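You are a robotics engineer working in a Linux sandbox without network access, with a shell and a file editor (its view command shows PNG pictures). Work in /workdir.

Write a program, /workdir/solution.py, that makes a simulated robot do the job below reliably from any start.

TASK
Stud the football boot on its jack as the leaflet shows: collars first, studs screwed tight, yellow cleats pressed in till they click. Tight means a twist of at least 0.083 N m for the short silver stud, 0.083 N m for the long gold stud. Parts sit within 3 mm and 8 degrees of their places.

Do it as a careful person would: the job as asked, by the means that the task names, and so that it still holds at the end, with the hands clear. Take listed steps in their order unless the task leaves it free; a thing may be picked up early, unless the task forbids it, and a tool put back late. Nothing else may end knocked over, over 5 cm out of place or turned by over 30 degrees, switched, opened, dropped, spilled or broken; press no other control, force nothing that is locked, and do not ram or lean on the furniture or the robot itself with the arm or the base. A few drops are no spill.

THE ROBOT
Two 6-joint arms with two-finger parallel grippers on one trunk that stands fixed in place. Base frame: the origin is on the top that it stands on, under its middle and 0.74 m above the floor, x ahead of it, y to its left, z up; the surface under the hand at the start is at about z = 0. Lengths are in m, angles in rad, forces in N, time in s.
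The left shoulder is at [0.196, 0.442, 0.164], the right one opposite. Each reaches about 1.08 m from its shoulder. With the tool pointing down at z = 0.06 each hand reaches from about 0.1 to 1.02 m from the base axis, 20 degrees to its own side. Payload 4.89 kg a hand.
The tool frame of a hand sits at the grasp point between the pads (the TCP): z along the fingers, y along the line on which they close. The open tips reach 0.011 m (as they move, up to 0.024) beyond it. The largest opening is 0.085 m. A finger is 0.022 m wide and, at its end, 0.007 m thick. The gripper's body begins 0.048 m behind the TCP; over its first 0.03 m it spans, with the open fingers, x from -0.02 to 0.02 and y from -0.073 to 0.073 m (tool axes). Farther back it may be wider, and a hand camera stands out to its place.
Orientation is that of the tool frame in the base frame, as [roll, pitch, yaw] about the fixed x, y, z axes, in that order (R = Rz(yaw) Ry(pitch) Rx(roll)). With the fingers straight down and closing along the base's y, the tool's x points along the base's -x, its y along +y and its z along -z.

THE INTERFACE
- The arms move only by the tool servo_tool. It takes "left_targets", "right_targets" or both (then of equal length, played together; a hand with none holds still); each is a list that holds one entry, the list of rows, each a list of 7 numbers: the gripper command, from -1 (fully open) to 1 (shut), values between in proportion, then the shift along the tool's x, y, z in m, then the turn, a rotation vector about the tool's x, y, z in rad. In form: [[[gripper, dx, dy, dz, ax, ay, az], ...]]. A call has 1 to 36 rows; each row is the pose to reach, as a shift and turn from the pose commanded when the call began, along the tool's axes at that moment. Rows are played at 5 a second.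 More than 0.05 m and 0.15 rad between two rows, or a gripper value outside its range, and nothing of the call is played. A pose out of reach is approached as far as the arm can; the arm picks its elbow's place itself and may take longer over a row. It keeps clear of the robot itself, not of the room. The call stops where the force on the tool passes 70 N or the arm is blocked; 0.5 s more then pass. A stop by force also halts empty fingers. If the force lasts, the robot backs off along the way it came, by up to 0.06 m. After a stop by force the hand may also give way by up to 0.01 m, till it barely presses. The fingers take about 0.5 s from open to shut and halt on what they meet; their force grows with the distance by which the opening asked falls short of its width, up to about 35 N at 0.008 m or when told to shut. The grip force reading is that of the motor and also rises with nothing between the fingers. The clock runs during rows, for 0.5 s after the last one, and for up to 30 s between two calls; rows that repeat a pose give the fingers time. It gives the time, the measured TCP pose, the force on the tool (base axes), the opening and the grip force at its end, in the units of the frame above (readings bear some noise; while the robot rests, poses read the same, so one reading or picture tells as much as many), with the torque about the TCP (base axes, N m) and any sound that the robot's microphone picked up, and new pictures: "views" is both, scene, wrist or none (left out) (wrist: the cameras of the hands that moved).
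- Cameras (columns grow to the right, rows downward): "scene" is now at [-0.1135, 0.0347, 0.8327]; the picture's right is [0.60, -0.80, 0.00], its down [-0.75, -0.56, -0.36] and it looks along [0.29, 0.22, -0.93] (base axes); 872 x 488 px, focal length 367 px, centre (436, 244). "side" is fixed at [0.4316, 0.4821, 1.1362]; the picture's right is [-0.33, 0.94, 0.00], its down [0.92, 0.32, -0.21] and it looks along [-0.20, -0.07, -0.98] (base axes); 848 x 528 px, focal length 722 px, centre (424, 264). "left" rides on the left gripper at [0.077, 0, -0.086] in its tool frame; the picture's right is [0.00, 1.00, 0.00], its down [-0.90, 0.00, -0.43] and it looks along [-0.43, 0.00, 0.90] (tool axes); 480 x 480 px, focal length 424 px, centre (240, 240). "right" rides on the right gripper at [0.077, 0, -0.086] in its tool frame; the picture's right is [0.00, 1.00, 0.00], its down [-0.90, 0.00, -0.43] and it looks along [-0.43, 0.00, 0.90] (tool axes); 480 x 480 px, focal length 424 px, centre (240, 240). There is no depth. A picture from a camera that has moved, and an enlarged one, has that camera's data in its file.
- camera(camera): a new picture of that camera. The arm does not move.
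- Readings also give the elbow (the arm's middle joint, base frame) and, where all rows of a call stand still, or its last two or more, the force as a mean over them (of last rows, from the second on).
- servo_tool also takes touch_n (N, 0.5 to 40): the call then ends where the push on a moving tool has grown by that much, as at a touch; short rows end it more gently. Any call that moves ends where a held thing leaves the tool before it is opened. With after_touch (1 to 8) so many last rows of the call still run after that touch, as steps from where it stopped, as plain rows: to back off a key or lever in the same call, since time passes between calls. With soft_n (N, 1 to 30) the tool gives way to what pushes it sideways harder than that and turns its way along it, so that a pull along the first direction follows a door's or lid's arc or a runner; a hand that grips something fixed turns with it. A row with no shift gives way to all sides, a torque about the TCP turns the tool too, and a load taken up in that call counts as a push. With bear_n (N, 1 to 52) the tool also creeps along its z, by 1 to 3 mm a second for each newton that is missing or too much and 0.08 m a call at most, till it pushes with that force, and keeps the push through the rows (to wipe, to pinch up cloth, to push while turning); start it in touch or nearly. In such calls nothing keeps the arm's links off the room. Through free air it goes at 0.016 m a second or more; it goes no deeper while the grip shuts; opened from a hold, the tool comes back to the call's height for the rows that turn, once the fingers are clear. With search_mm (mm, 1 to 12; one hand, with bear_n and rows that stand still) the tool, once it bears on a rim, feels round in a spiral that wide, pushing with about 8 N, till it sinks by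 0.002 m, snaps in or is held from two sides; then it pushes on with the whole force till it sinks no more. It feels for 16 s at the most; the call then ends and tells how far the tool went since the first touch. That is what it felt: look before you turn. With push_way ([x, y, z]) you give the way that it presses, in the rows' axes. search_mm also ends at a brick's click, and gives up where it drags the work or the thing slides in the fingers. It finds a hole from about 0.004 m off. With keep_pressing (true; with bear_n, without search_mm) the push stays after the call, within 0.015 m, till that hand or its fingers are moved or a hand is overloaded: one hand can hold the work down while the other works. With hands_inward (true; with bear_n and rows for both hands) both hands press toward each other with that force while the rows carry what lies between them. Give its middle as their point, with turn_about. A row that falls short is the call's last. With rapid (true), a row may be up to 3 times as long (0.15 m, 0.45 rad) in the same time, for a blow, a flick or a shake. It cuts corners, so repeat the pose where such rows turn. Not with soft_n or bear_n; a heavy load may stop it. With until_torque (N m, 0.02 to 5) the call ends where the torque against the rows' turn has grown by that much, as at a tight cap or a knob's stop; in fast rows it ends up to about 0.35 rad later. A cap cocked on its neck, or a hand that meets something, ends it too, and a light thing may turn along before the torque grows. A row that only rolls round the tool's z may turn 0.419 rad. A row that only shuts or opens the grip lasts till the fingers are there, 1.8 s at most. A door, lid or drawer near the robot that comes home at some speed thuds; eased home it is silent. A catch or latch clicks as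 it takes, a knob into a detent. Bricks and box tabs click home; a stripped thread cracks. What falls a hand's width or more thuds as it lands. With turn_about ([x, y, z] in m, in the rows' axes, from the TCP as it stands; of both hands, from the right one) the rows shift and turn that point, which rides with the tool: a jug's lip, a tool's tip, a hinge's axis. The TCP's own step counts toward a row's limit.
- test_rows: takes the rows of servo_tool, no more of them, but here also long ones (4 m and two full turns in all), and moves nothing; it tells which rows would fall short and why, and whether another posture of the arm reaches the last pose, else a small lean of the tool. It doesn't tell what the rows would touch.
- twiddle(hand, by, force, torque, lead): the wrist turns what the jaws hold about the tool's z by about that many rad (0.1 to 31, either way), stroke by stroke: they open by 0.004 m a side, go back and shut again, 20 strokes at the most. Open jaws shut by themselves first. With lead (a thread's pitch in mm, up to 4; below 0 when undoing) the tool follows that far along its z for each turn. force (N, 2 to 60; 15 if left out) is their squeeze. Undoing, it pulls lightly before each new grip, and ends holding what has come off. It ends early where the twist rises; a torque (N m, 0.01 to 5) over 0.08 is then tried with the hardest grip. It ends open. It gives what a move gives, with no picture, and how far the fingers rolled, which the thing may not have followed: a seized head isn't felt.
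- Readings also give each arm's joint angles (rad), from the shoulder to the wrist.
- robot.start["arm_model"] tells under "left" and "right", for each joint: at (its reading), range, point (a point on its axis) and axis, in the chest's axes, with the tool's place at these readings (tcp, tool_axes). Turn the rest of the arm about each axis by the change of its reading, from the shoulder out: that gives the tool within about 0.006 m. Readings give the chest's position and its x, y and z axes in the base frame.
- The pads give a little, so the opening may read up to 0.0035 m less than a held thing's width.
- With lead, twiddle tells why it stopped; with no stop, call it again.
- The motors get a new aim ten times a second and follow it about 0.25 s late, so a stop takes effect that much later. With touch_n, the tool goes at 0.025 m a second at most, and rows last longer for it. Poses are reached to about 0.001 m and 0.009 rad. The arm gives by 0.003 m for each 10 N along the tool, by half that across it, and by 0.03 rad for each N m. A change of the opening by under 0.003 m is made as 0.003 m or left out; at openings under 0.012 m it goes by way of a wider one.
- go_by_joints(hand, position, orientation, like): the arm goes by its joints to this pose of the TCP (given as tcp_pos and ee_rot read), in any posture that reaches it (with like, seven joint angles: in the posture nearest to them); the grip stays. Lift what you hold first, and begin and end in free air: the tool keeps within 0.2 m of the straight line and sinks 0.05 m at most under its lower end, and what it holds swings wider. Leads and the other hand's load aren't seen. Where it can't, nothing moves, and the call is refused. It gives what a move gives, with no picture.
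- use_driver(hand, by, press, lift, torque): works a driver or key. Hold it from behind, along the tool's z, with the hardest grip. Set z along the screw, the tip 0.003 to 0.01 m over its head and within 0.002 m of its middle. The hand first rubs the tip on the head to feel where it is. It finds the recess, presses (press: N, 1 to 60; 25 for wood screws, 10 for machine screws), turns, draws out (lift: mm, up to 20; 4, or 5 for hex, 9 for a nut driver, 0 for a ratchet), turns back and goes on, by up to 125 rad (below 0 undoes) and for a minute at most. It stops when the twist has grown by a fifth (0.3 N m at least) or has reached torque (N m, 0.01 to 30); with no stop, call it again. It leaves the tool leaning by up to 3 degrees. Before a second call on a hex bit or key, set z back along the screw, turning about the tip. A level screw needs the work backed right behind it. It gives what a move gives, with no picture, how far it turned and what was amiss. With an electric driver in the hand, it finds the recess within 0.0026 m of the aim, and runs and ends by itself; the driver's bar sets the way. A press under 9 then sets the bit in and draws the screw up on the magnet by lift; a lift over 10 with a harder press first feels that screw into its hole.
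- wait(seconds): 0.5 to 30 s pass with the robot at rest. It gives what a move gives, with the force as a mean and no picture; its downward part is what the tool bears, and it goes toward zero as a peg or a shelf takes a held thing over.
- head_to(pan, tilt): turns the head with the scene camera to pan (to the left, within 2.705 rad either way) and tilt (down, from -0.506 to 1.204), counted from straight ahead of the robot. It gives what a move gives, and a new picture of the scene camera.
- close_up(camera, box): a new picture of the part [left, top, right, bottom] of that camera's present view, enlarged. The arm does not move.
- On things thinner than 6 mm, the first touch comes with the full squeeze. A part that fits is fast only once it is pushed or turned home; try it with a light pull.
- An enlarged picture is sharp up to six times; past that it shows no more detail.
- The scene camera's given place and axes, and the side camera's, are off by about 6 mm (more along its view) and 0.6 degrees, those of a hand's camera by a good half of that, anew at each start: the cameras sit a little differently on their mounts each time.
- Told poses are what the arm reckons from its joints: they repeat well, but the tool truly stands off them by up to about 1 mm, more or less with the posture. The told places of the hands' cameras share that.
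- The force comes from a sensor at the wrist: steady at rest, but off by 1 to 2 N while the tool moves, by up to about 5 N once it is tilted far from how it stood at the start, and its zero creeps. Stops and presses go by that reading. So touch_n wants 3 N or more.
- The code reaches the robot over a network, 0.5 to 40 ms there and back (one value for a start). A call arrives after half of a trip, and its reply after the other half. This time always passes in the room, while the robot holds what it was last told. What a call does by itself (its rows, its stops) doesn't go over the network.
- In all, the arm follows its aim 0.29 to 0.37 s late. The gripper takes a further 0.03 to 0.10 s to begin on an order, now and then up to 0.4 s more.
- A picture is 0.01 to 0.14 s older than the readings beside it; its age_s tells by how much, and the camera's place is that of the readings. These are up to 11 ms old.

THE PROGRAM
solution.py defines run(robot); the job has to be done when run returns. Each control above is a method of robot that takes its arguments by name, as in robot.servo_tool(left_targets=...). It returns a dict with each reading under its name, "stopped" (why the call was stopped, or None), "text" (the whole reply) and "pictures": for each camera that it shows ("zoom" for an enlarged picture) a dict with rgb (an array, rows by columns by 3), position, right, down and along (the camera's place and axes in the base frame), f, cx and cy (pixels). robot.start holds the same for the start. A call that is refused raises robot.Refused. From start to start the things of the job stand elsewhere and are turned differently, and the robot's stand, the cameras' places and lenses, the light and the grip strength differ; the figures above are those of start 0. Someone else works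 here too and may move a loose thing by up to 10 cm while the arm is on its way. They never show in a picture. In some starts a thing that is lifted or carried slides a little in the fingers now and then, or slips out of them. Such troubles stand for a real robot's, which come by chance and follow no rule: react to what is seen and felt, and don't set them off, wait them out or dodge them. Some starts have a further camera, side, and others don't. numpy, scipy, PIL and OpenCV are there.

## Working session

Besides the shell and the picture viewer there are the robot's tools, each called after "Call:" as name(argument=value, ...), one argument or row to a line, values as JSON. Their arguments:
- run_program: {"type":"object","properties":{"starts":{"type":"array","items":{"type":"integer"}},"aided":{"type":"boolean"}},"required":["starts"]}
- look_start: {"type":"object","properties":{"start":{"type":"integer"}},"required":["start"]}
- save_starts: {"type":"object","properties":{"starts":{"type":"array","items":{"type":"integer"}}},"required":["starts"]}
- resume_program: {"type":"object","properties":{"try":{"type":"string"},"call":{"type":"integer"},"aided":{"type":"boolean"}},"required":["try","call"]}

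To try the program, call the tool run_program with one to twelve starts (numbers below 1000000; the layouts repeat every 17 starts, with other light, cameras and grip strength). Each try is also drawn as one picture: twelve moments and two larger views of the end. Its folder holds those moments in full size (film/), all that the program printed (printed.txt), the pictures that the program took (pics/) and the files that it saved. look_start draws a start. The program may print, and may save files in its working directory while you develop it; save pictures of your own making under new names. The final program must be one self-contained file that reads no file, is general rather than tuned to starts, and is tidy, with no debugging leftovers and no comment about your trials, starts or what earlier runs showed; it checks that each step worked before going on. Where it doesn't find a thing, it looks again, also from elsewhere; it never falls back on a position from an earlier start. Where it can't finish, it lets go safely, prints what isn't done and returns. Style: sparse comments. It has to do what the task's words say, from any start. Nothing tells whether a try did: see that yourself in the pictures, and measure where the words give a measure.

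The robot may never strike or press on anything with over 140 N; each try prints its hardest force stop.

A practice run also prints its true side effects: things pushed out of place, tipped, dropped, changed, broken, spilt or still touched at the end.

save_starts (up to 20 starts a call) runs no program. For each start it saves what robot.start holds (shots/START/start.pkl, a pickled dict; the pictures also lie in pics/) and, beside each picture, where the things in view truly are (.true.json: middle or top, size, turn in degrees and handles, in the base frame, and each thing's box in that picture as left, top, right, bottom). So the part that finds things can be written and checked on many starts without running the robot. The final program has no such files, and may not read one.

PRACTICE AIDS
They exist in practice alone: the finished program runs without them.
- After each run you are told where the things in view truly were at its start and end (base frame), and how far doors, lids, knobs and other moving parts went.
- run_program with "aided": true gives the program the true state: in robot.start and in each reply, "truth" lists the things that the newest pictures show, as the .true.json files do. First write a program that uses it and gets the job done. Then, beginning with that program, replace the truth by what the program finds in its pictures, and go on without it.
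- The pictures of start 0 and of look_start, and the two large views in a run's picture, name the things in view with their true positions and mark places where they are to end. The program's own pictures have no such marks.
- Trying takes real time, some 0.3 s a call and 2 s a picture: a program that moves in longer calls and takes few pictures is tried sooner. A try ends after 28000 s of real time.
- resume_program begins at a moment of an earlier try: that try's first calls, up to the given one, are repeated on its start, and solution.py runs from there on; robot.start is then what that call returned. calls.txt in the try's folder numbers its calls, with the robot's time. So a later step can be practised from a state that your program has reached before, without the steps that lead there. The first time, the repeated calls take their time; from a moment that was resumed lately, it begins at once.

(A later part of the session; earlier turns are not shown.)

```bash
cd /workdir && cat lib/m_job.py && cat lib/x_dev.py && cat lib/x_t1.py && cat lib/x_t2.py && cat lib/x_drop.py
```

```text
# ----------------------------------------------------------------- the job

AWKWARD, PATIENCE = 8, 40


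class Job(Fitter):
    def look_round(self, point):
        """Looks for a part where it was last, and then round there."""
        spot, known = self.bench.below(point) + 6 * MM * Z, len(self.bench.parts)
        self.inspect(spot)
        if len(self.bench.parts) == known:
            self.hunt([self.wide(self.overlook(spot, 0.36))], 5)

    def search(self):
        """Looks over the bench again from other places, and then into what these didn't show."""
        bench, (x, y) = self.bench, self.chance.uniform(-0.05, 0.03, 2)
        ys = [T[1, 3] for T in (bench.holder, bench.tray)]
        views = self.sweep(np.linspace(max(ys) + 0.07, min(ys) - 0.1, 4) + y, (0.22 + x, 0.39 + x), 0)
        self.hunt(views, 16)
        hidden = bench.below(ground(*BENCH, 0.02, 0.02).reshape(-1, 3).astype(float)) + 6 * MM * Z
        hidden = hidden[(np.min([block.distance(hidden) for block in bench.screens()], 0) > 4 * MM)
                        & (norm(hidden - bench.boot[:3, 3], axis=1) < 0.4)]
        for _ in range(8):
            for view in views:
                hidden = hidden[~view.sees(hidden, 10, bench.screens())]
            if not (len(hidden) and bench.missing()):
                break
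            with suppress(Trouble):
                views = [self.wide(self.overlook(self.chance.choice(hidden), 0.3))]
                self.hunt(views, 3)
        self.vain_searches += bool(bench.missing())
        note('searched', len(bench.missing()))

    def move_on(self, parts, seats):
        """Takes the handiest of some loose parts to a seat, or else lays one such that this can be done next."""
        plans = [(self.plan(part, self.goals(seats, part), AWKWARD), part) for part in parts if not part.stages()]
        plans = [(plan.cost, part) for plan, part in plans if plan]
        part = min(plans, key=lambda plan: plan[0])[1] if plans else parts[0]
        goals = self.goals(seats, part)
        note('---', part.kind.name, part.middle() / MM, 'direct' if plans else 'relay', len(part.stages()))
        for R in part.stages():
            goals = self.places(part, R, goals)
        hand = self.take(part, goals, limit=AWKWARD + 1)
        if not hand:
            goals = self.places(part, part.T[:3, :3], goals) or self.anywhere(part, part.T[:3, :3])
            for ways in any_ways(part):
                hand = hand or self.take(part, goals, **ways)
        if not hand:
            self.stuck.append(part.middle())
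            self.drag(part, goals)
            self.forget(part)
            raise Trouble(f'a {part.kind.name} is out of reach')
        hand.lift()
        self.put(hand, goals)

    def anywhere(self, part, R, cost=0):
        return [Goal(part.kind.laid(turn(yaw * DEG * Z) @ R, point), point[2], None, cost)
                for point in self.bench.free_points(part) for yaw in range(0, 360, 45)]

    def set_down(self, hand):
        """Puts the held part back where it came from, or else on a free place."""
        source = [hand.source] * (hand.source.seat not in self.bench.seats)
        self.put(hand, source + self.anywhere(hand.part, hand.source.T[:3, :3], 3))

    def step(self):
        """Does the next thing; tells whether there was any."""
        bench = self.bench
        if bench is None:
            self.hunt(self.survey(), 40)
            return True
        loose = [part for part in bench.parts
                 if part.seat is None and sum(norm(point - part.middle()) < 0.01 for point in self.stuck) < 3]
        at_hand = {part.kind for part in bench.parts if part.seat and not part.seat.fast} - {COLLAR}
        unfinished = [seat for seat in bench.seats
                      if seat.kinds[0] in at_hand and not seat.fast and (not seat.below or bench.on(seat.below))]
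        if holding := [hand for hand in self.hands if hand.part]:
            self.set_down(holding[0])
        elif self.lost:
            self.look_round(self.lost.pop())
        elif lying := [part for part in loose if part.kind is not COLLAR]:
            self.move_on(lying, bench.stands)
        elif loose:
            self.move_on(loose, bench.seats)
        elif bench.missing() and self.vain_searches < 5:
            self.search()
        elif unfinished:
            self.fit([seat for seat in unfinished if seat.kinds == unfinished[0].kinds])
        else:
            return False
        return True

    def recover(self):
        """After a trouble: notes what was tried and what was lost, and frees the empty hands."""
        self.troubles += 1
        self.shunned += [self.trying] * (self.trying is not None)
        self.trying = None
        for hand in self.hands:
            if hand.part and hand.empty():
                hand.part.T = hand.at() @ hand.hold
                self.forget(hand.part)
                hand.part = None
            with suppress(Trouble):
                if not (hand.part or hand.empty()) and hand.opening < hand.width() - 2 * MM:
                    hand.grip(hand.width() + PLAY)
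                here, behind = arm_room(hand.name, [hand.aim, back(hand.aim, STANDOFF)], hand.balls(), self.blocks(hand))[0]
                if here < 0.015 and behind > max(here, 0) and not hand.part:
                    hand.go(back(hand.aim, STANDOFF), 0.015)

    def clear_away(self):
        """Lets go of what is held, and takes the hands out of the way."""
        for _, hand in itertools.product(range(3), sorted(self.hands, key=lambda hand: hand.part is None)):
            try:
                if hand.part:
                    self.set_down(hand)
                self.park(hand)
            except Trouble:
                self.recover()

    def undone(self):
        if self.bench is None:
            return ['everything: the holder, the tray or the boot was not found']
        left = [seat.kinds[0] for seat in self.bench.seats
                if not (self.bench.on(seat) if seat.kinds == (COLLAR,) else seat.fast)]
        return [f'{left.count(kind)} of {kind.count} {kind.name}s' for kind in KINDS if kind in left]

    def work(self):
        for _ in range(200):
            save(self)  # DEV
            try:
                if self.troubles >= PATIENCE or not self.step():
                    break
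            except Trouble as trouble:
                note('TROUBLE', str(trouble)[:90])
                self.recover()
        self.clear_away()
        undone = self.undone()
        print('Not done: ' + ', '.join(undone) if undone else 'The boot is studded.')


def run(robot):
    Job(robot).work()

import pickle, time, os, sys
np.set_printoptions(precision=4, suppress=True, linewidth=200)
LOG = []; TAG = ['']; LAST_REPLY = [None]; CALLS = [0]; TRACE = []
class Spy:
    def __init__(self, robot): self._r = robot; self.start = robot.start; self.Refused = robot.Refused
    def __getattr__(self, k):
        f = getattr(self._r, k)
        def g(**a):
            CALLS[0] += 1; LAST_REPLY[0] = r = f(**a)
            TRACE.append(dict(n=CALLS[0], name=k, args=a, reply={q: v for q, v in r.items() if q not in ('pictures', 'truth')}, tag=TAG[0])); return r
        return g
_init = Hand.__init__
def init(self, robot, name): _init(self, robot if isinstance(robot, Spy) else Spy(robot), name)
Hand.__init__ = init
_look = Hand.look
def look(self, box=None):
    v = _look(self, box)
    LOG.append(dict(tag=TAG[0], hand=self.name, png=cv2.imencode('.png', v.rgb)[1], T=v.T, f=v.f, centre=v.centre, tool=self.at(), mount=self.mount,
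                    opening=self.width(), box=box, t=self.reading['time'], call=CALLS[0], truth=LAST_REPLY[0].get('truth'), view=v))
    return v
Hand.look = look
def dump(**k):
    pickle.dump(dict(log=[{**e, 'view': None, 'screens': [b.__dict__ for b in e['view'].screens] if e['box'] is not None else []} for e in LOG], trace=TRACE, **k), open('log.pkl', 'wb'))
_play = Hand.play
def play(self, poses, openings=None, **o):
    start = self.aim; n = len(TRACE)
    r = _play(self, poses, openings, **o)
    TRACE[n].update(start=start, poses=poses, result=r, hand=self.name)
    return r
Hand.play = play

def note(*a):
    line = ' '.join(x if isinstance(x, str) else np.array2string(np.round(x, 1), separator=',').replace(' ', '') if isinstance(x, np.ndarray) else '%.2f' % x if isinstance(x, float) else str(x) for x in a)
    with open('notes.txt', 'a') as f: f.write('%d %s\n' % (CALLS[0], line))
class Pk(pickle.Pickler):
    def persistent_id(self, o):
        if isinstance(o, Spy): return 'ROBOT'
        return NAMES.get(id(o))
class Uk(pickle.Unpickler):
    def persistent_load(self, k): return self.robot if k == 'ROBOT' else GLOBALS[k]
INSERT = BORE
GLOBALS = globals()
NAMES = {id(v): k for k, v in list(GLOBALS.items()) if k != "INSERT" if isinstance(v, (Kind, Outline, Solid)) or k == 'MOUNT' or isinstance(v, type) and v.__module__ == Hand.__module__}
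def save(job, label=''):
    keep = [h.reading for h in job.hands]
    for h in job.hands: h.reading = {k: v for k, v in h.reading.items() if k not in ('pictures', 'truth')}
    with open('state_%d.pkl' % CALLS[0], 'wb') as f: Pk(f).dump(job)
    note('STATE', label, 't', float(max(h.reading['time'] for h in job.hands)))
def restore(robot, run, call):
    u = Uk(open('/workdir/runs/%s/state_%d.pkl' % (run, call), 'rb')); u.robot = Spy(robot); CALLS[0] = call
    job = u.load(); job.__dict__.setdefault('stuck', []); job.__dict__.setdefault('vain_searches', 0)
    return job
def truth(job, word=''):
    return [(x['centre'], x['yaw'], x['tilt']) for x in LAST_REPLY[0].get('truth', []) if word in x['name']]

import traceback
def run(robot):
    job = Job(robot)
    try:
        job.work()
    except Exception:
        traceback.print_exc()
    print('troubles', job.troubles, 'calls', CALLS[0]); dump()

def run(robot):
    job = restore(robot, '024_start37', 559); b = job.bench
    seat = next(s for s in b.seats if s.fast); part = b.on(seat)
    hand = job.take(part, job.goals([seat], part), tilts=[0], jaws=part.kind.jaws[1::2]); hand.part = None
    def yaw():
        hand.look()
        return [(x['yaw']) for x in LAST_REPLY[0]['truth'] if 'silver' in x['name'] and x['centre'][2] > .1]
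    def tw(n=3): return np.mean([hand.twist() for _ in range(n)])
    print('start', yaw())
    goal = hand.source._replace(T=seat.T)
    sp = Spanner(hand, goal, job.blocks(hand, part))
    for k in range(2): print('tighten', round(sp.tighten(), 3), yaw())
    for k in range(2):
        sp.back_round(); hand.clasp(ACROSS); sp.stroke(0.35); t = hand.read('ft_torque')[2]; print('fast .35', t, hand.width(), yaw())
    for k in range(2):
        sp.back_round(); hand.clasp(ACROSS); sp.stroke(1.15); print('fast 1.15', hand.read('ft_torque')[2], hand.width(), yaw())
    for tq in (0.12, 0.25):
        sp.back_round(); aim = hand.aim
        r = hand.robot.twiddle(hand=hand.name, by=0.8, force=60, torque=tq); hand.reading = r; hand.aim = hand.at()
        print('twiddle', tq, [l for l in r['text'].split('\n') if not l.startswith(('left', 'right', 'time', 'chest', 'head'))], yaw())
        hand.grip(CORNERS + 4.5 * MM); hand.go(aim)
    y0 = yaw()[0]
    job.recheck(hand, part) if False else None
    a = (np.arctan2(hand.aim[1, 1], hand.aim[0, 1]) / DEG - y0) % 60
    print('jaw minus stud', a)
    hand.roll(2.2)
    for k in range(4):
        hand.grip(CORNERS + 4.5 * MM); y = yaw()[0]
        a = ((np.arctan2(hand.aim[1, 1], hand.aim[0, 1]) / DEG - y) % 60 - 30) * DEG
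        hand.roll(a); zero = tw(); hand.clasp(ACROSS); print('undo', hand.width(), end=' ')
        for i in range(4):
            hand.roll(-0.1); print('(%.0f %.1f %s)' % ((tw() - zero) * 1000, hand.width() / MM, yaw()), end=' ')
        print()
    for k in range(5):
        hand.grip(CORNERS + 4.5 * MM); y = yaw()[0]
        a = ((np.arctan2(hand.aim[1, 1], hand.aim[0, 1]) / DEG - y) % 60 - 30) * DEG
        hand.roll(a); zero = tw(); hand.clasp(ACROSS); print('do', hand.width(), end=' ')
        for i in range(6):
            hand.roll(0.07); print('(%.0f %.1f %s)' % ((tw() - zero) * 1000, hand.width() / MM, yaw()), end=' ')
        print()
    hand.grip(CORNERS + 4.5 * MM); hand.go(back(hand.aim, STANDOFF), 0.015)

_move = Hand.move
DICE = [None]
def move(self, poses):
    if DICE[0] is None: DICE[0] = np.random.default_rng(int(abs(self.robot.start['right_tcp_pos'][0]) * 1e4) + int(self.robot.start['pictures']['scene']['rgb'][100, 100].sum()))
    if self.part and len(poses) >= 5 and DICE[0].random() < 0.3:
        k = DICE[0].integers(2, len(poses)); self.play(poses[:k])
        note('DROP', self.part.kind.name, self.at()[:3, 3] / MM)
        part, self.part = self.part, None
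        self.play([poses[k]] * 4, [self.width() + 0.008] * 2 + [0] * 2); self.part = part
        raise Trouble('dropped on purpose')
    return _move(self, poses)
Hand.move = move
PATIENCE = 70
```

```bash
cd /workdir && cat lib/a_geom.py lib/b_view.py lib/c_parts.py
```

```text
"""Studs a football boot: collars, studs screwed tight, cleats pressed in."""
import itertools
from collections import namedtuple
from contextlib import suppress

import cv2
import numpy as np
from scipy import fft, ndimage
from scipy.spatial import ConvexHull, cKDTree
from scipy.spatial.transform import Rotation

MM = 0.001
DEG = np.pi / 180
X, Y, Z = np.eye(3)
norm = np.linalg.norm


class Trouble(Exception):
    pass


# ---------------------------------------------------------------- geometry

def turn(vector):
    return Rotation.from_rotvec(np.array(vector, float)).as_matrix()


def turn_of(R):
    return Rotation.from_matrix(R).as_rotvec()


def unit(v):
    return v / norm(v, axis=-1, keepdims=True)


def pose(p=(0, 0, 0), R=np.eye(3)):
    T = np.eye(4)
    T[:3, :3], T[:3, 3] = R, p
    return T


def inverse(T):
    return pose(-T[:3, :3].T @ T[:3, 3], T[:3, :3].T)


def apply(T, points):
    return points @ T[:3, :3].T + T[:3, 3]


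def shifted(T, v):
    return pose(T[:3, 3] + v, T[:3, :3])


def between(A, B, t):
    w = turn_of(A[:3, :3].T @ B[:3, :3])
    return pose(A[:3, 3] + t * (B[:3, 3] - A[:3, 3]), A[:3, :3] @ turn(t * w))


def gap(A, B):
    """Distance and angle between two poses."""
    cosine = ((A * B)[..., :3, :3].sum((-2, -1)) - 1) / 2
    return norm((A - B)[..., :3, 3], axis=-1), np.arccos(np.clip(cosine, -1, 1))


def down(yaw=0.0, tilt=0.0):
    """Tool pointing down; a positive tilt raises the side with the camera."""
    return turn(yaw * Z) @ np.diag([-1.0, 1, -1]) @ turn(tilt * Y)


def upright(T):
    """The nearest attitude with the tool straight down."""
    return turn(np.cross(T[:3, 2], -Z)) @ T[:3, :3]


def rolled(T, angles):
    return [T @ pose(R=turn(angle * Z)) for angle in angles]


# -------------------------------------------------------------- kinematics

SHOULDER = np.array([0.06, -0.42, 0.164])
UPPER, FORE, SIDE, WRIST, TOOL = 0.425, 0.392, 0.134, 0.1, 0.242
JOINT_LOW = np.array([-2.9, -1.6, 0.25, -1.1, 0.35, -3.0])
JOINT_HIGH = np.array([2.9, 1.9, 2.77, 4.7, 2.8, 3.0])
MIRROR = {'right': np.ones(4), 'left': np.array([1.0, -1, 1, 1])}


def mirrored(name, T):
    return T * np.outer(MIRROR[name], MIRROR[name])


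def forward(name, q):
    """Tool poses and the chain of joint centres for joint angles (n, 6)."""
    a0, a1, a2, a3, a4, a5 = q.T[:, :, None]
    out = np.cos(a0) * X + np.sin(a0) * Y
    side = np.cross(Z, out)

    def along(a):
        return np.sin(a) * out + np.cos(a) * Z

    elbow = SHOULDER + UPPER * along(a1)
    first = elbow + FORE * along(a1 + a2)
    v = along(a1 + a2 - a3 + np.pi / 2)
    second = first + SIDE * side
    third = second + WRIST * v
    z = np.sin(a4) * along(a1 + a2 - a3 + np.pi) + np.cos(a4) * side
    x = -v * np.cos(a5) - np.cross(z, v) * np.sin(a5)
    T = np.tile(np.eye(4), (len(q), 1, 1))
    T[:, :3] = np.stack([x, np.cross(z, x), z, third + TOOL * z], 2)
    chain = [SHOULDER + 0.136 * side, elbow + 0.136 * side, elbow, first, second, third, third + 0.1 * z]
    return mirrored(name, T), np.stack(chain, 1) * MIRROR[name][:3]


def joints(name, T):
    """Joint angles for tool poses (n, 4, 4), elbow up; NaN where out of reach."""
    T = mirrored(name, np.asarray(T))
    x, z = T[:, :3, 0], T[:, :3, 2]
    third = T[:, :3, 3] - TOOL * z - SHOULDER
    with np.errstate(invalid='ignore'):
        a0 = np.arctan2(third[:, 1], third[:, 0]) - np.arcsin(SIDE / norm(third[:, :2], axis=1))
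        out = np.cos(a0)[:, None] * X + np.sin(a0)[:, None] * Y
        a4 = np.arccos((z * np.cross(Z, out)).sum(1))
        pitch = np.arctan2((z * out).sum(1), z[:, 2]) % (2 * np.pi) - np.pi / 2
        v = np.sin(pitch)[:, None] * out + np.cos(pitch)[:, None] * Z
        s, t = ((third - WRIST * v) * out).sum(1), (third - WRIST * v)[:, 2]
        a2 = np.arccos((s * s + t * t - UPPER ** 2 - FORE ** 2) / (2 * UPPER * FORE))
    a1 = np.arctan2(s, t) - np.arctan2(FORE * np.sin(a2), UPPER + FORE * np.cos(a2))
    a5 = np.arctan2(-(x * np.cross(z, v)).sum(1), -(x * v).sum(1))
    return np.stack([a0, a1, a2, a1 + a2 - pitch + np.pi / 2, a4, a5], 1)


def joint_room(q):
    """Distance to the nearest joint limit; negative where out of reach."""
    return np.nan_to_num(np.minimum(q - JOINT_LOW, JOINT_HIGH - q).min(1), nan=-1.0)


# ---------------------------------------------------------------- pictures

class View:
    """A picture, the pose of its camera (x right, y down, z along) and the blocks that hide things from it."""

    def __init__(self, rgb, T, f, centre, screens=()):
        self.rgb, self.T, self.f, self.centre, self.screens = rgb, T, f, np.array(centre, float), list(screens)
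        self.eye = T[:3, 3]
        self._slopes = None

    def depth(self, points):
        return (points - self.eye) @ self.T[:3, 2]

    def project(self, points):
        local = (points - self.eye) @ self.T[:3, :3]
        return self.centre + self.f * local[..., :2] / np.maximum(local[..., 2:], MM)

    def ray(self, uv):
        flat = (np.asarray(uv, float) - self.centre) / self.f
        return flat @ self.T[:3, :2].T + self.T[:3, 2]

    def on_level(self, uv, z):
        ray = self.ray(uv)
        return self.eye + ray * (z - self.eye[2]) / ray[..., 2:]

    def sees(self, points, border=2, screens=()):
        uv = self.project(points)
        seen = ((uv >= border) & (uv < np.array(self.rgb.shape[1::-1]) - 1 - border)).all(-1)
        points = points + 2 * MM * unit(self.eye - points)
        for block in (*self.screens, *screens):
            if seen.any():
                seen[seen] = ~block.hides(points[seen], self.eye)
        return seen

    def colours(self, points):
        return sample(self.rgb, self.project(points)).astype(float)

    def around(self, point, radius, pixel):
        """The part of the picture round a point, rescaled to so many metres a pixel there."""
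        f = self.depth(point) / pixel
        k, half = f / self.f, int(radius / pixel)
        shift = half - k * self.project(point)
        rgb = cv2.GaussianBlur(self.rgb, (0, 0), 0.4 / k) if k < 0.9 else self.rgb
        rgb = cv2.warpAffine(rgb, np.c_[k * np.eye(2), shift], (2 * half, 2 * half),
                             flags=cv2.INTER_CUBIC, borderMode=cv2.BORDER_REPLICATE)
        return View(rgb, self.T, f, k * self.centre + shift, self.screens)

    def slopes(self):
        if self._slopes is None:
            self._slopes = gradients(self.rgb)
        return self._slopes


def tones(rgb, blur=1.0):
    """Log brightness, redness and yellowness."""
    mix = np.float32([[0.3, 0.5, 0.2], [0.7, -0.7, 0], [0.3, 0.3, -0.6]])
    return np.log(cv2.GaussianBlur(rgb.astype(np.float32), (0, 0), blur) + 20) @ mix.T


def gradients(rgb):
    image = tones(rgb)
    return [cv2.Sobel(image, -1, *d, scale=1 / 8) for d in ((1, 0), (0, 1))]


def sample(image, uv):
    uv = np.asarray(uv, np.float32)
    grid = uv.reshape(-1, uv.shape[-2] if uv.ndim > 2 else 1, 2)
    values = cv2.remap(image, grid, None, cv2.INTER_LINEAR, borderMode=cv2.BORDER_REPLICATE)
    return values.reshape(uv.shape[:-1] + image.shape[2:])


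def edge_strength(across, along, signed):
    """0 to 1: how clearly the gradients show an edge that runs the expected way."""
    a, b = (across ** 2).sum(-1), (along ** 2).sum(-1)
    size = np.sqrt(a) * (a / (a + 3 * b + 1e-9))
    if signed:
        size = size * (across[..., 0] > 0)
    return size / (size + 0.015)


# ------------------------------------------------------------------ shapes

def ring(radius, z, n=24):
    a = np.arange(n) * 2 * np.pi / n
    return np.c_[radius * np.cos(a), radius * np.sin(a), np.full(n, z)]


def oblong(length, width, z):
    return np.array([(i * length / 2, j * width / 2, z) for i, j in ((1, 1), (-1, 1), (-1, -1), (1, -1))])


def dots(a, b, step):
    n = max(1, round(norm(b - a) / step))
    return [np.r_[a + (b - a) * (i + 0.5) / n, unit(b - a)] for i in range(n)]


class Outline:
    """Lines (corners in mm) seen from above; a signed one is darker on its left."""

    def __init__(self, lines, step=0.7, signed=True, closed=True):
        rows = np.array([d for line in lines for a, b in zip(line, [*line[1:], *line[:closed]])
                         for d in dots(np.array(a, float), np.array(b, float), step)])
        self.points, self.tangents, self.signed = rows[:, :3] * MM, rows[:, 3:], signed

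    def edges(self, eye):
        return self.points, self.tangents


class Solid:
    """A union of convex pieces (corners in mm), with further rims drawn on its faces."""
    signed = False

    def __init__(self, pieces, rims=(), step=0.7):
        hulls = [ConvexHull(np.vstack(piece)) for piece in pieces]
        self.planes = [np.unique(h.equations.round(5), axis=0) * [1, 1, 1, MM] for h in hulls]
        self.corners = np.vstack([h.points[h.vertices] for h in hulls]) * MM
        rows = []
        for hull in hulls:
            for i, j in zip(np.repeat(range(hull.nsimplex), 3), hull.neighbors.ravel()):
                n, m = hull.equations[[i, j], :3]
                if i < j and n @ m < 0.9999:
                    a, b = hull.points[np.intersect1d(*hull.simplices[[i, j]])]
                    rows += [np.r_[d, n, m, n @ m < 0.92] for d in dots(a, b, step)]
        for rim, n in rims:
            rows += [np.r_[d, n, n, 1] for a, b in zip(rim, np.roll(rim, 1, 0)) for d in dots(a, b, step)]
        rows = np.array(rows)
        self.points, self.tangents = rows[:, :3] * MM, rows[:, 3:6]
        self.normals, self.sharp = rows[:, 6:12].reshape(-1, 2, 3), rows[:, 12] > 0

    def hides(self, points, eye):
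        hidden = np.zeros(len(points), bool)
        for planes in self.planes:
            start = points @ planes[:, :3].T + planes[:, 3] + 0.05 * MM
            rate = (eye - points) @ planes[:, :3].T + 1e-12
            t = -start / rate
            hidden |= np.where(rate < 0, t, 0).max(1).clip(0) < np.where(rate > 0, t, 1).min(1)
        return hidden

    def edges(self, eye):
        facing = (np.einsum('nkc,nc->nk', self.normals, eye - self.points) > 0).sum(1)
        chosen = np.flatnonzero((facing == 1) | (facing == 2) & self.sharp)
        chosen = chosen[~self.hides(self.points[chosen], eye)]
        return self.points[chosen], self.tangents[chosen]


def drawn(shape, T, view):
    """The shape's visible edge points: in space, in the picture, their normals there and weights."""
    points, tangents = shape.edges(apply(inverse(T), view.eye))
    points, tangents = apply(T, points), tangents @ T[:3, :3].T
    uv = view.project(points)
    run = view.project(points + MM * tangents) - uv
    seen = view.sees(points)
    normal = unit(run[seen] + 1e-9) @ np.array([[0, 1], [-1, 0]])
    return points[seen], uv[seen], normal, norm(run[seen], axis=1) * view.depth(points[seen]) / view.f / MM


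def profile(view, uv, normal, offsets, signed):
    spots = uv[:, None] + offsets[:, None] * normal[:, None]
    du, dv = (sample(s, spots) for s in view.slopes())
    nu, nv = normal.T[:, :, None, None]
    return edge_strength(du * nu + dv * nv, dv * nu - du * nv, signed)


def match(shape, T, view):
    """0 to 1: how much of the shape's outline the picture shows at this pose."""
    _, uv, normal, weight = drawn(shape, T, view)
    if len(uv) < 8:
        return 0.0
    return np.average(profile(view, uv, normal, np.array([-0.5, 0.5]), shape.signed).max(1), weights=weight)


def evidence(shape, T, view):
    """Like match, but counts for more the longer the outline that it explains."""
    return (match(shape, T, view) - 0.4) * drawn(shape, T, view)[3].sum()


def refine(sights, T, spread, axes=np.eye(3), reaches=(4, 3, 2, 2)):
    """Moves a pose till the edges of each (shape, view) lie on those in the picture.

    spread: how far the pose may be off, along and about the given axes."""
    spread, moved = np.maximum(spread, 1e-9), np.zeros(6)
    for reach in reaches:
        offsets, rows = np.arange(-reach, reach + 0.1, 0.5), []
        for shape, view in sights:
            points, uv, normal, weight = drawn(shape, T, view)
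            if len(uv) < 4:
                continue
            strength = profile(view, uv, normal, offsets, shape.signed)
            k = (strength * (1 - 0.25 * (offsets / reach) ** 2))[:, 1:-1].argmax(1) + 1
            raw = strength / (1 - strength)
            low, peak, high = (raw[np.arange(len(k)), k + d] for d in (-1, 0, 1))
            found = offsets[k] + np.clip(0.25 * (high - low) / np.maximum(2 * peak - low - high, 1e-6), -0.5, 0.5)
            pull = np.c_[normal, -(normal * (uv - view.centre)).sum(1) / view.f] @ view.T[:3, :3].T @ axes
            pull *= view.f / view.depth(points)[:, None]
            rows.append(np.c_[pull, np.cross((points - T[:3, 3]) @ axes, pull), found,
                              weight * (peak / (1 + peak)) ** 2])
        if not rows:
            break
        rows = np.vstack(rows)
        J, found, step = rows[:, :6] * spread, rows[:, 6], np.zeros(6)
        for _ in range(4):
            weight = rows[:, 7] / (1 + ((found - J @ step) / (0.3 * reach)) ** 2)
            step = np.linalg.solve(J.T * weight @ J + np.eye(6), J.T * weight @ found - moved)
        moved += step
        step = step * spread
        T = pose(T[:3, 3] + axes @ step[:3], turn(axes @ step[3:]) @ T[:3, :3])
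    return T


def search(shape, poses, view, reach):
    """Tries each pose at all shifts of up to reach pixels; gives (score, pose, pixel shift), the best first."""
    du, dv = view.slopes()
    ways = 24 if shape.signed else 12
    maps = []
    for a in np.arange(ways) * np.pi / 12:
        c, s = np.float32([np.cos(a), np.sin(a)])
        strength = edge_strength(du * c + dv * s, dv * c - du * s, shape.signed)
        maps.append(np.pad(cv2.GaussianBlur(strength, (0, 0), 0.8), reach))
    windows = np.lib.stride_tricks.sliding_window_view(np.array(maps), (2 * reach + 1,) * 2, (1, 2))
    results, unscreened = [], View(view.rgb, view.T, view.f, view.centre)
    for T in poses:
        _, uv, normal, weight = drawn(shape, T, unscreened)
        if len(uv) < 8:
            continue
        way = np.rint(np.arctan2(normal[:, 1], normal[:, 0]) * 12 / np.pi).astype(int) % ways
        u, v = np.rint(uv).astype(int).T
        score = np.tensordot(np.float32(weight), windows[way, v, u], 1) - 0.25 * weight.sum()
        best = np.unravel_index(score.argmax(), score.shape)
        results.append((float(score[best]), T, np.array(best[::-1]) - reach))
    return sorted(results, key=lambda r: -r[0])


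def slid(T, view, shift):
    """The pose moved on its level so that it shifts by so many pixels in the picture."""
    return pose(view.on_level(view.project(T[:3, 3]) + shift, T[2, 3]), T[:3, :3])


def locate(shape, poses, view, reach, spread):
    """The best fit within reach of any of these poses, as (match, pose)."""
    near = view.around(poses[0][:3, 3], 0.024 + reach, 0.3 * MM)
    starts = []
    for _, T, shift in search(shape, poses, near, int(reach / (0.3 * MM))):
        if len(starts) < 2 or len(starts) < 4 and all(gap(T, P)[1] > 0.5 for P in starts):
            starts.append(slid(T, near, shift))
    if not starts:
        return 0.0, poses[0]
    fits = [refine([(shape, near)], T, spread, reaches=(3, 2, 6, 4, 3, 2)) for T in starts]
    T = max(fits, key=lambda fit: evidence(shape, fit, near))
    T = refine([(shape, view.around(T[:3, 3], 0.024, 0.15 * MM))], T, np.multiply(spread, 0.5), reaches=(3, 2, 2))
    return match(shape, T, near), T


# ------------------------------------------------------------------- parts
# Each part's frame has z up as it sits on the boot, and its origin on the face it sits on.

class Kind:
    """rests: its attitudes on a flat top; stages: the leans by which it is turned the right way up;
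    jaws: the lines on which it is held true; core: the stretch of its axis for the pads to cover;
    depth: how far it reaches into or over its seat."""

    def __init__(self, name, count, shape, rests, stages, jaws, core, depth):
        self.name, self.count, self.shape, self.core, self.depth = name, count, shape, np.array(core) * MM, depth * MM
        self.stages = [turn(lean * DEG * X) for lean in stages]
        self.rests = [turn(yaw * DEG * Z) @ turn(tilt * DEG) for tilt, step in rests for yaw in range(0, 360, step)]
        self.jaws = ring(1, 0, jaws)
        self.spread = [2 * MM, 2 * MM, 0, *[0.2 * (len(stages) > 1)] * 2, 0.1]
        self.middle = (shape.corners.min(0) + shape.corners.max(0)) / 2

    def laid(self, R, point):
        """Its pose in this attitude on a top, with its middle over the point."""
        return pose(point - R @ self.middle * [1, 1, 0] - (self.shape.corners @ R[2]).min() * Z, R)


def stud(name, count, length, core):
    shape = Solid([[ring(7.5, 0, 6), ring(7.5, length, 6)],
                   [ring(6.2, length), ring(5.4, length + 2.3), ring(1.9, length + 3.4)],
                   [ring(2.3, 0, 16), ring(2.3, -9.1, 16), ring(1.5, -10.6, 16)]])
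    return Kind(name, count, shape, [(90 * X, 8), (0 * X, 70), (180 * X, 70)], [90], 12, core, 10.6)


SILVER = stud('short silver stud', 4, 8, (5.5, 7.5))
GOLD = stud('long gold stud', 2, 13, (8, 12))
CLEAT = Kind('yellow cleat', 2, Solid([[oblong(20, 8.5, 0), oblong(19.4, 7.4, 8), oblong(14, 3, 12)],
                                       [oblong(12, 3.8, 0), oblong(12, 3.8, -3.9), oblong(9.6, 2.1, -5.7)]]),
             [(90 * X, 8), (90 * Y, 10), (0 * X, 16), (180 * X, 16)], [90], 4, (7, 8), 5.7)
COLLAR = Kind('red collar', 6, Solid([[ring(9.8, 0), ring(8.15, 7)]], rims=[(ring(5, 7), Z), (ring(5, 0), -Z)]),
              [(0 * X, 360), (180 * X, 360), (30 * X, 20), (103 * X, 12)], [30, 103], 24, (4.5, 7), 4.1)
KINDS, STUDS = (COLLAR, SILVER, GOLD, CLEAT), (SILVER, GOLD)


class Part:
    def __init__(self, kind, T, seat=None):
        self.kind, self.T, self.seat = kind, T, seat

    def middle(self):
        return apply(self.T, self.kind.middle)

    def stages(self):
        return [R for R in self.kind.stages if R[2, 2] > self.T[2, 2] + 0.3]

    def block(self):
        return Block(self.kind.shape.corners, self.T)

    def outline(self, view):
        """The points on the edges of its body that a picture should show; none if most are hidden."""
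        points = self.kind.shape.edges(apply(inverse(self.T), view.eye))[0]
        points = apply(self.T, points[points[:, 2] > -0.1 * MM])
        seen = view.sees(points)
        return points[seen & (seen.mean() > 0.5)]

    def shows(self, view):
        """Whether a picture has the part's outline and colour at its pose."""
        view, shape, centre = view.around(self.middle(), 0.02, 0.3 * MM), self.kind.shape, apply(self.T, 4 * MM * Z)
        points = self.outline(view)
        if not len(points):
            return False
        colours = sample(tones(view.rgb), view.project(centre + 0.75 * (points - centre)))
        red, yellow = np.median(colours[:, 1]), np.quantile(colours[:, 2], 0.8)
        least, coloured = {COLLAR: (0.72, red > 0.15), CLEAT: (0.7, yellow > 0.05 and red < 0.22),
                           GOLD: (0.66, yellow > 0.2 and red < 0.25), SILVER: (0.53, yellow < 0.2 and red < 0.12)}[self.kind]
        fit = match(shape, self.T, view)
        beside = np.mean([match(shape, shifted(self.T, step), view) for step in ring(1.5 * MM, 0, 5)])
        self.stat = (fit, fit - beside, red, yellow)  # DEV
        return coloured and fit > max(least, min(beside + 0.09, 0.88))

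    def like_stud(self, view):
        """Whether a picture shows what tells a loose stud from a bolt, a peg or a knot in the wood."""
        if self.T[2, 2] < -0.9 and match(self.kind.shape, self.T, view.around(self.middle(), 0.02, 0.3 * MM)) > 0.78:
            return True
        return (self.cornered if self.T[2, 2] > 0.9 else self.threaded)(view)

    def cornered(self, view):
        """Whether a picture shows the six corners round the dome."""
        top = self.kind.shape.corners[norm(self.kind.shape.corners[:, :2], axis=1) > 7 * MM, 2].max()
        grey = np.log(view.colours(apply(self.T, ring(6.9 * MM, top, 72))) + 20).mean(1).reshape(6, 12)
        flats = grey[:, 5:8].mean(1)
        return abs(np.median(grey[:, [11, 0, 1]].mean(1) - (flats + np.roll(flats, 1)) / 2)) > 0.28

    def threaded(self, view):
        """Whether a picture shows ribs all along the shank, and not beside it."""
        axis = self.T[:3, 2]
        side = unit(np.cross(axis, view.eye - self.T[:3, 3]))
        along, ribs = np.arange(-9, -1.25, 0.1)[:, None] * axis + 2 * np.cross(side, axis), []
        for offset in (0, -5, 5):
            points = self.T[:3, 3] + (along + (offset + np.linspace(-1.2, 1.2, 5))[:, None, None] * side) * MM
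            grey = np.log(view.colours(points).mean(-1) + 20)
            fine = ndimage.gaussian_filter1d(grey, 1) - ndimage.gaussian_filter1d(grey, 4)
            ribs.append(abs(np.diff(fine))[:, :76].reshape(5, 4, 19).mean((0, 2)).min())
        return ribs[0] > 0.006 + 1.3 * min(ribs[1:])
```

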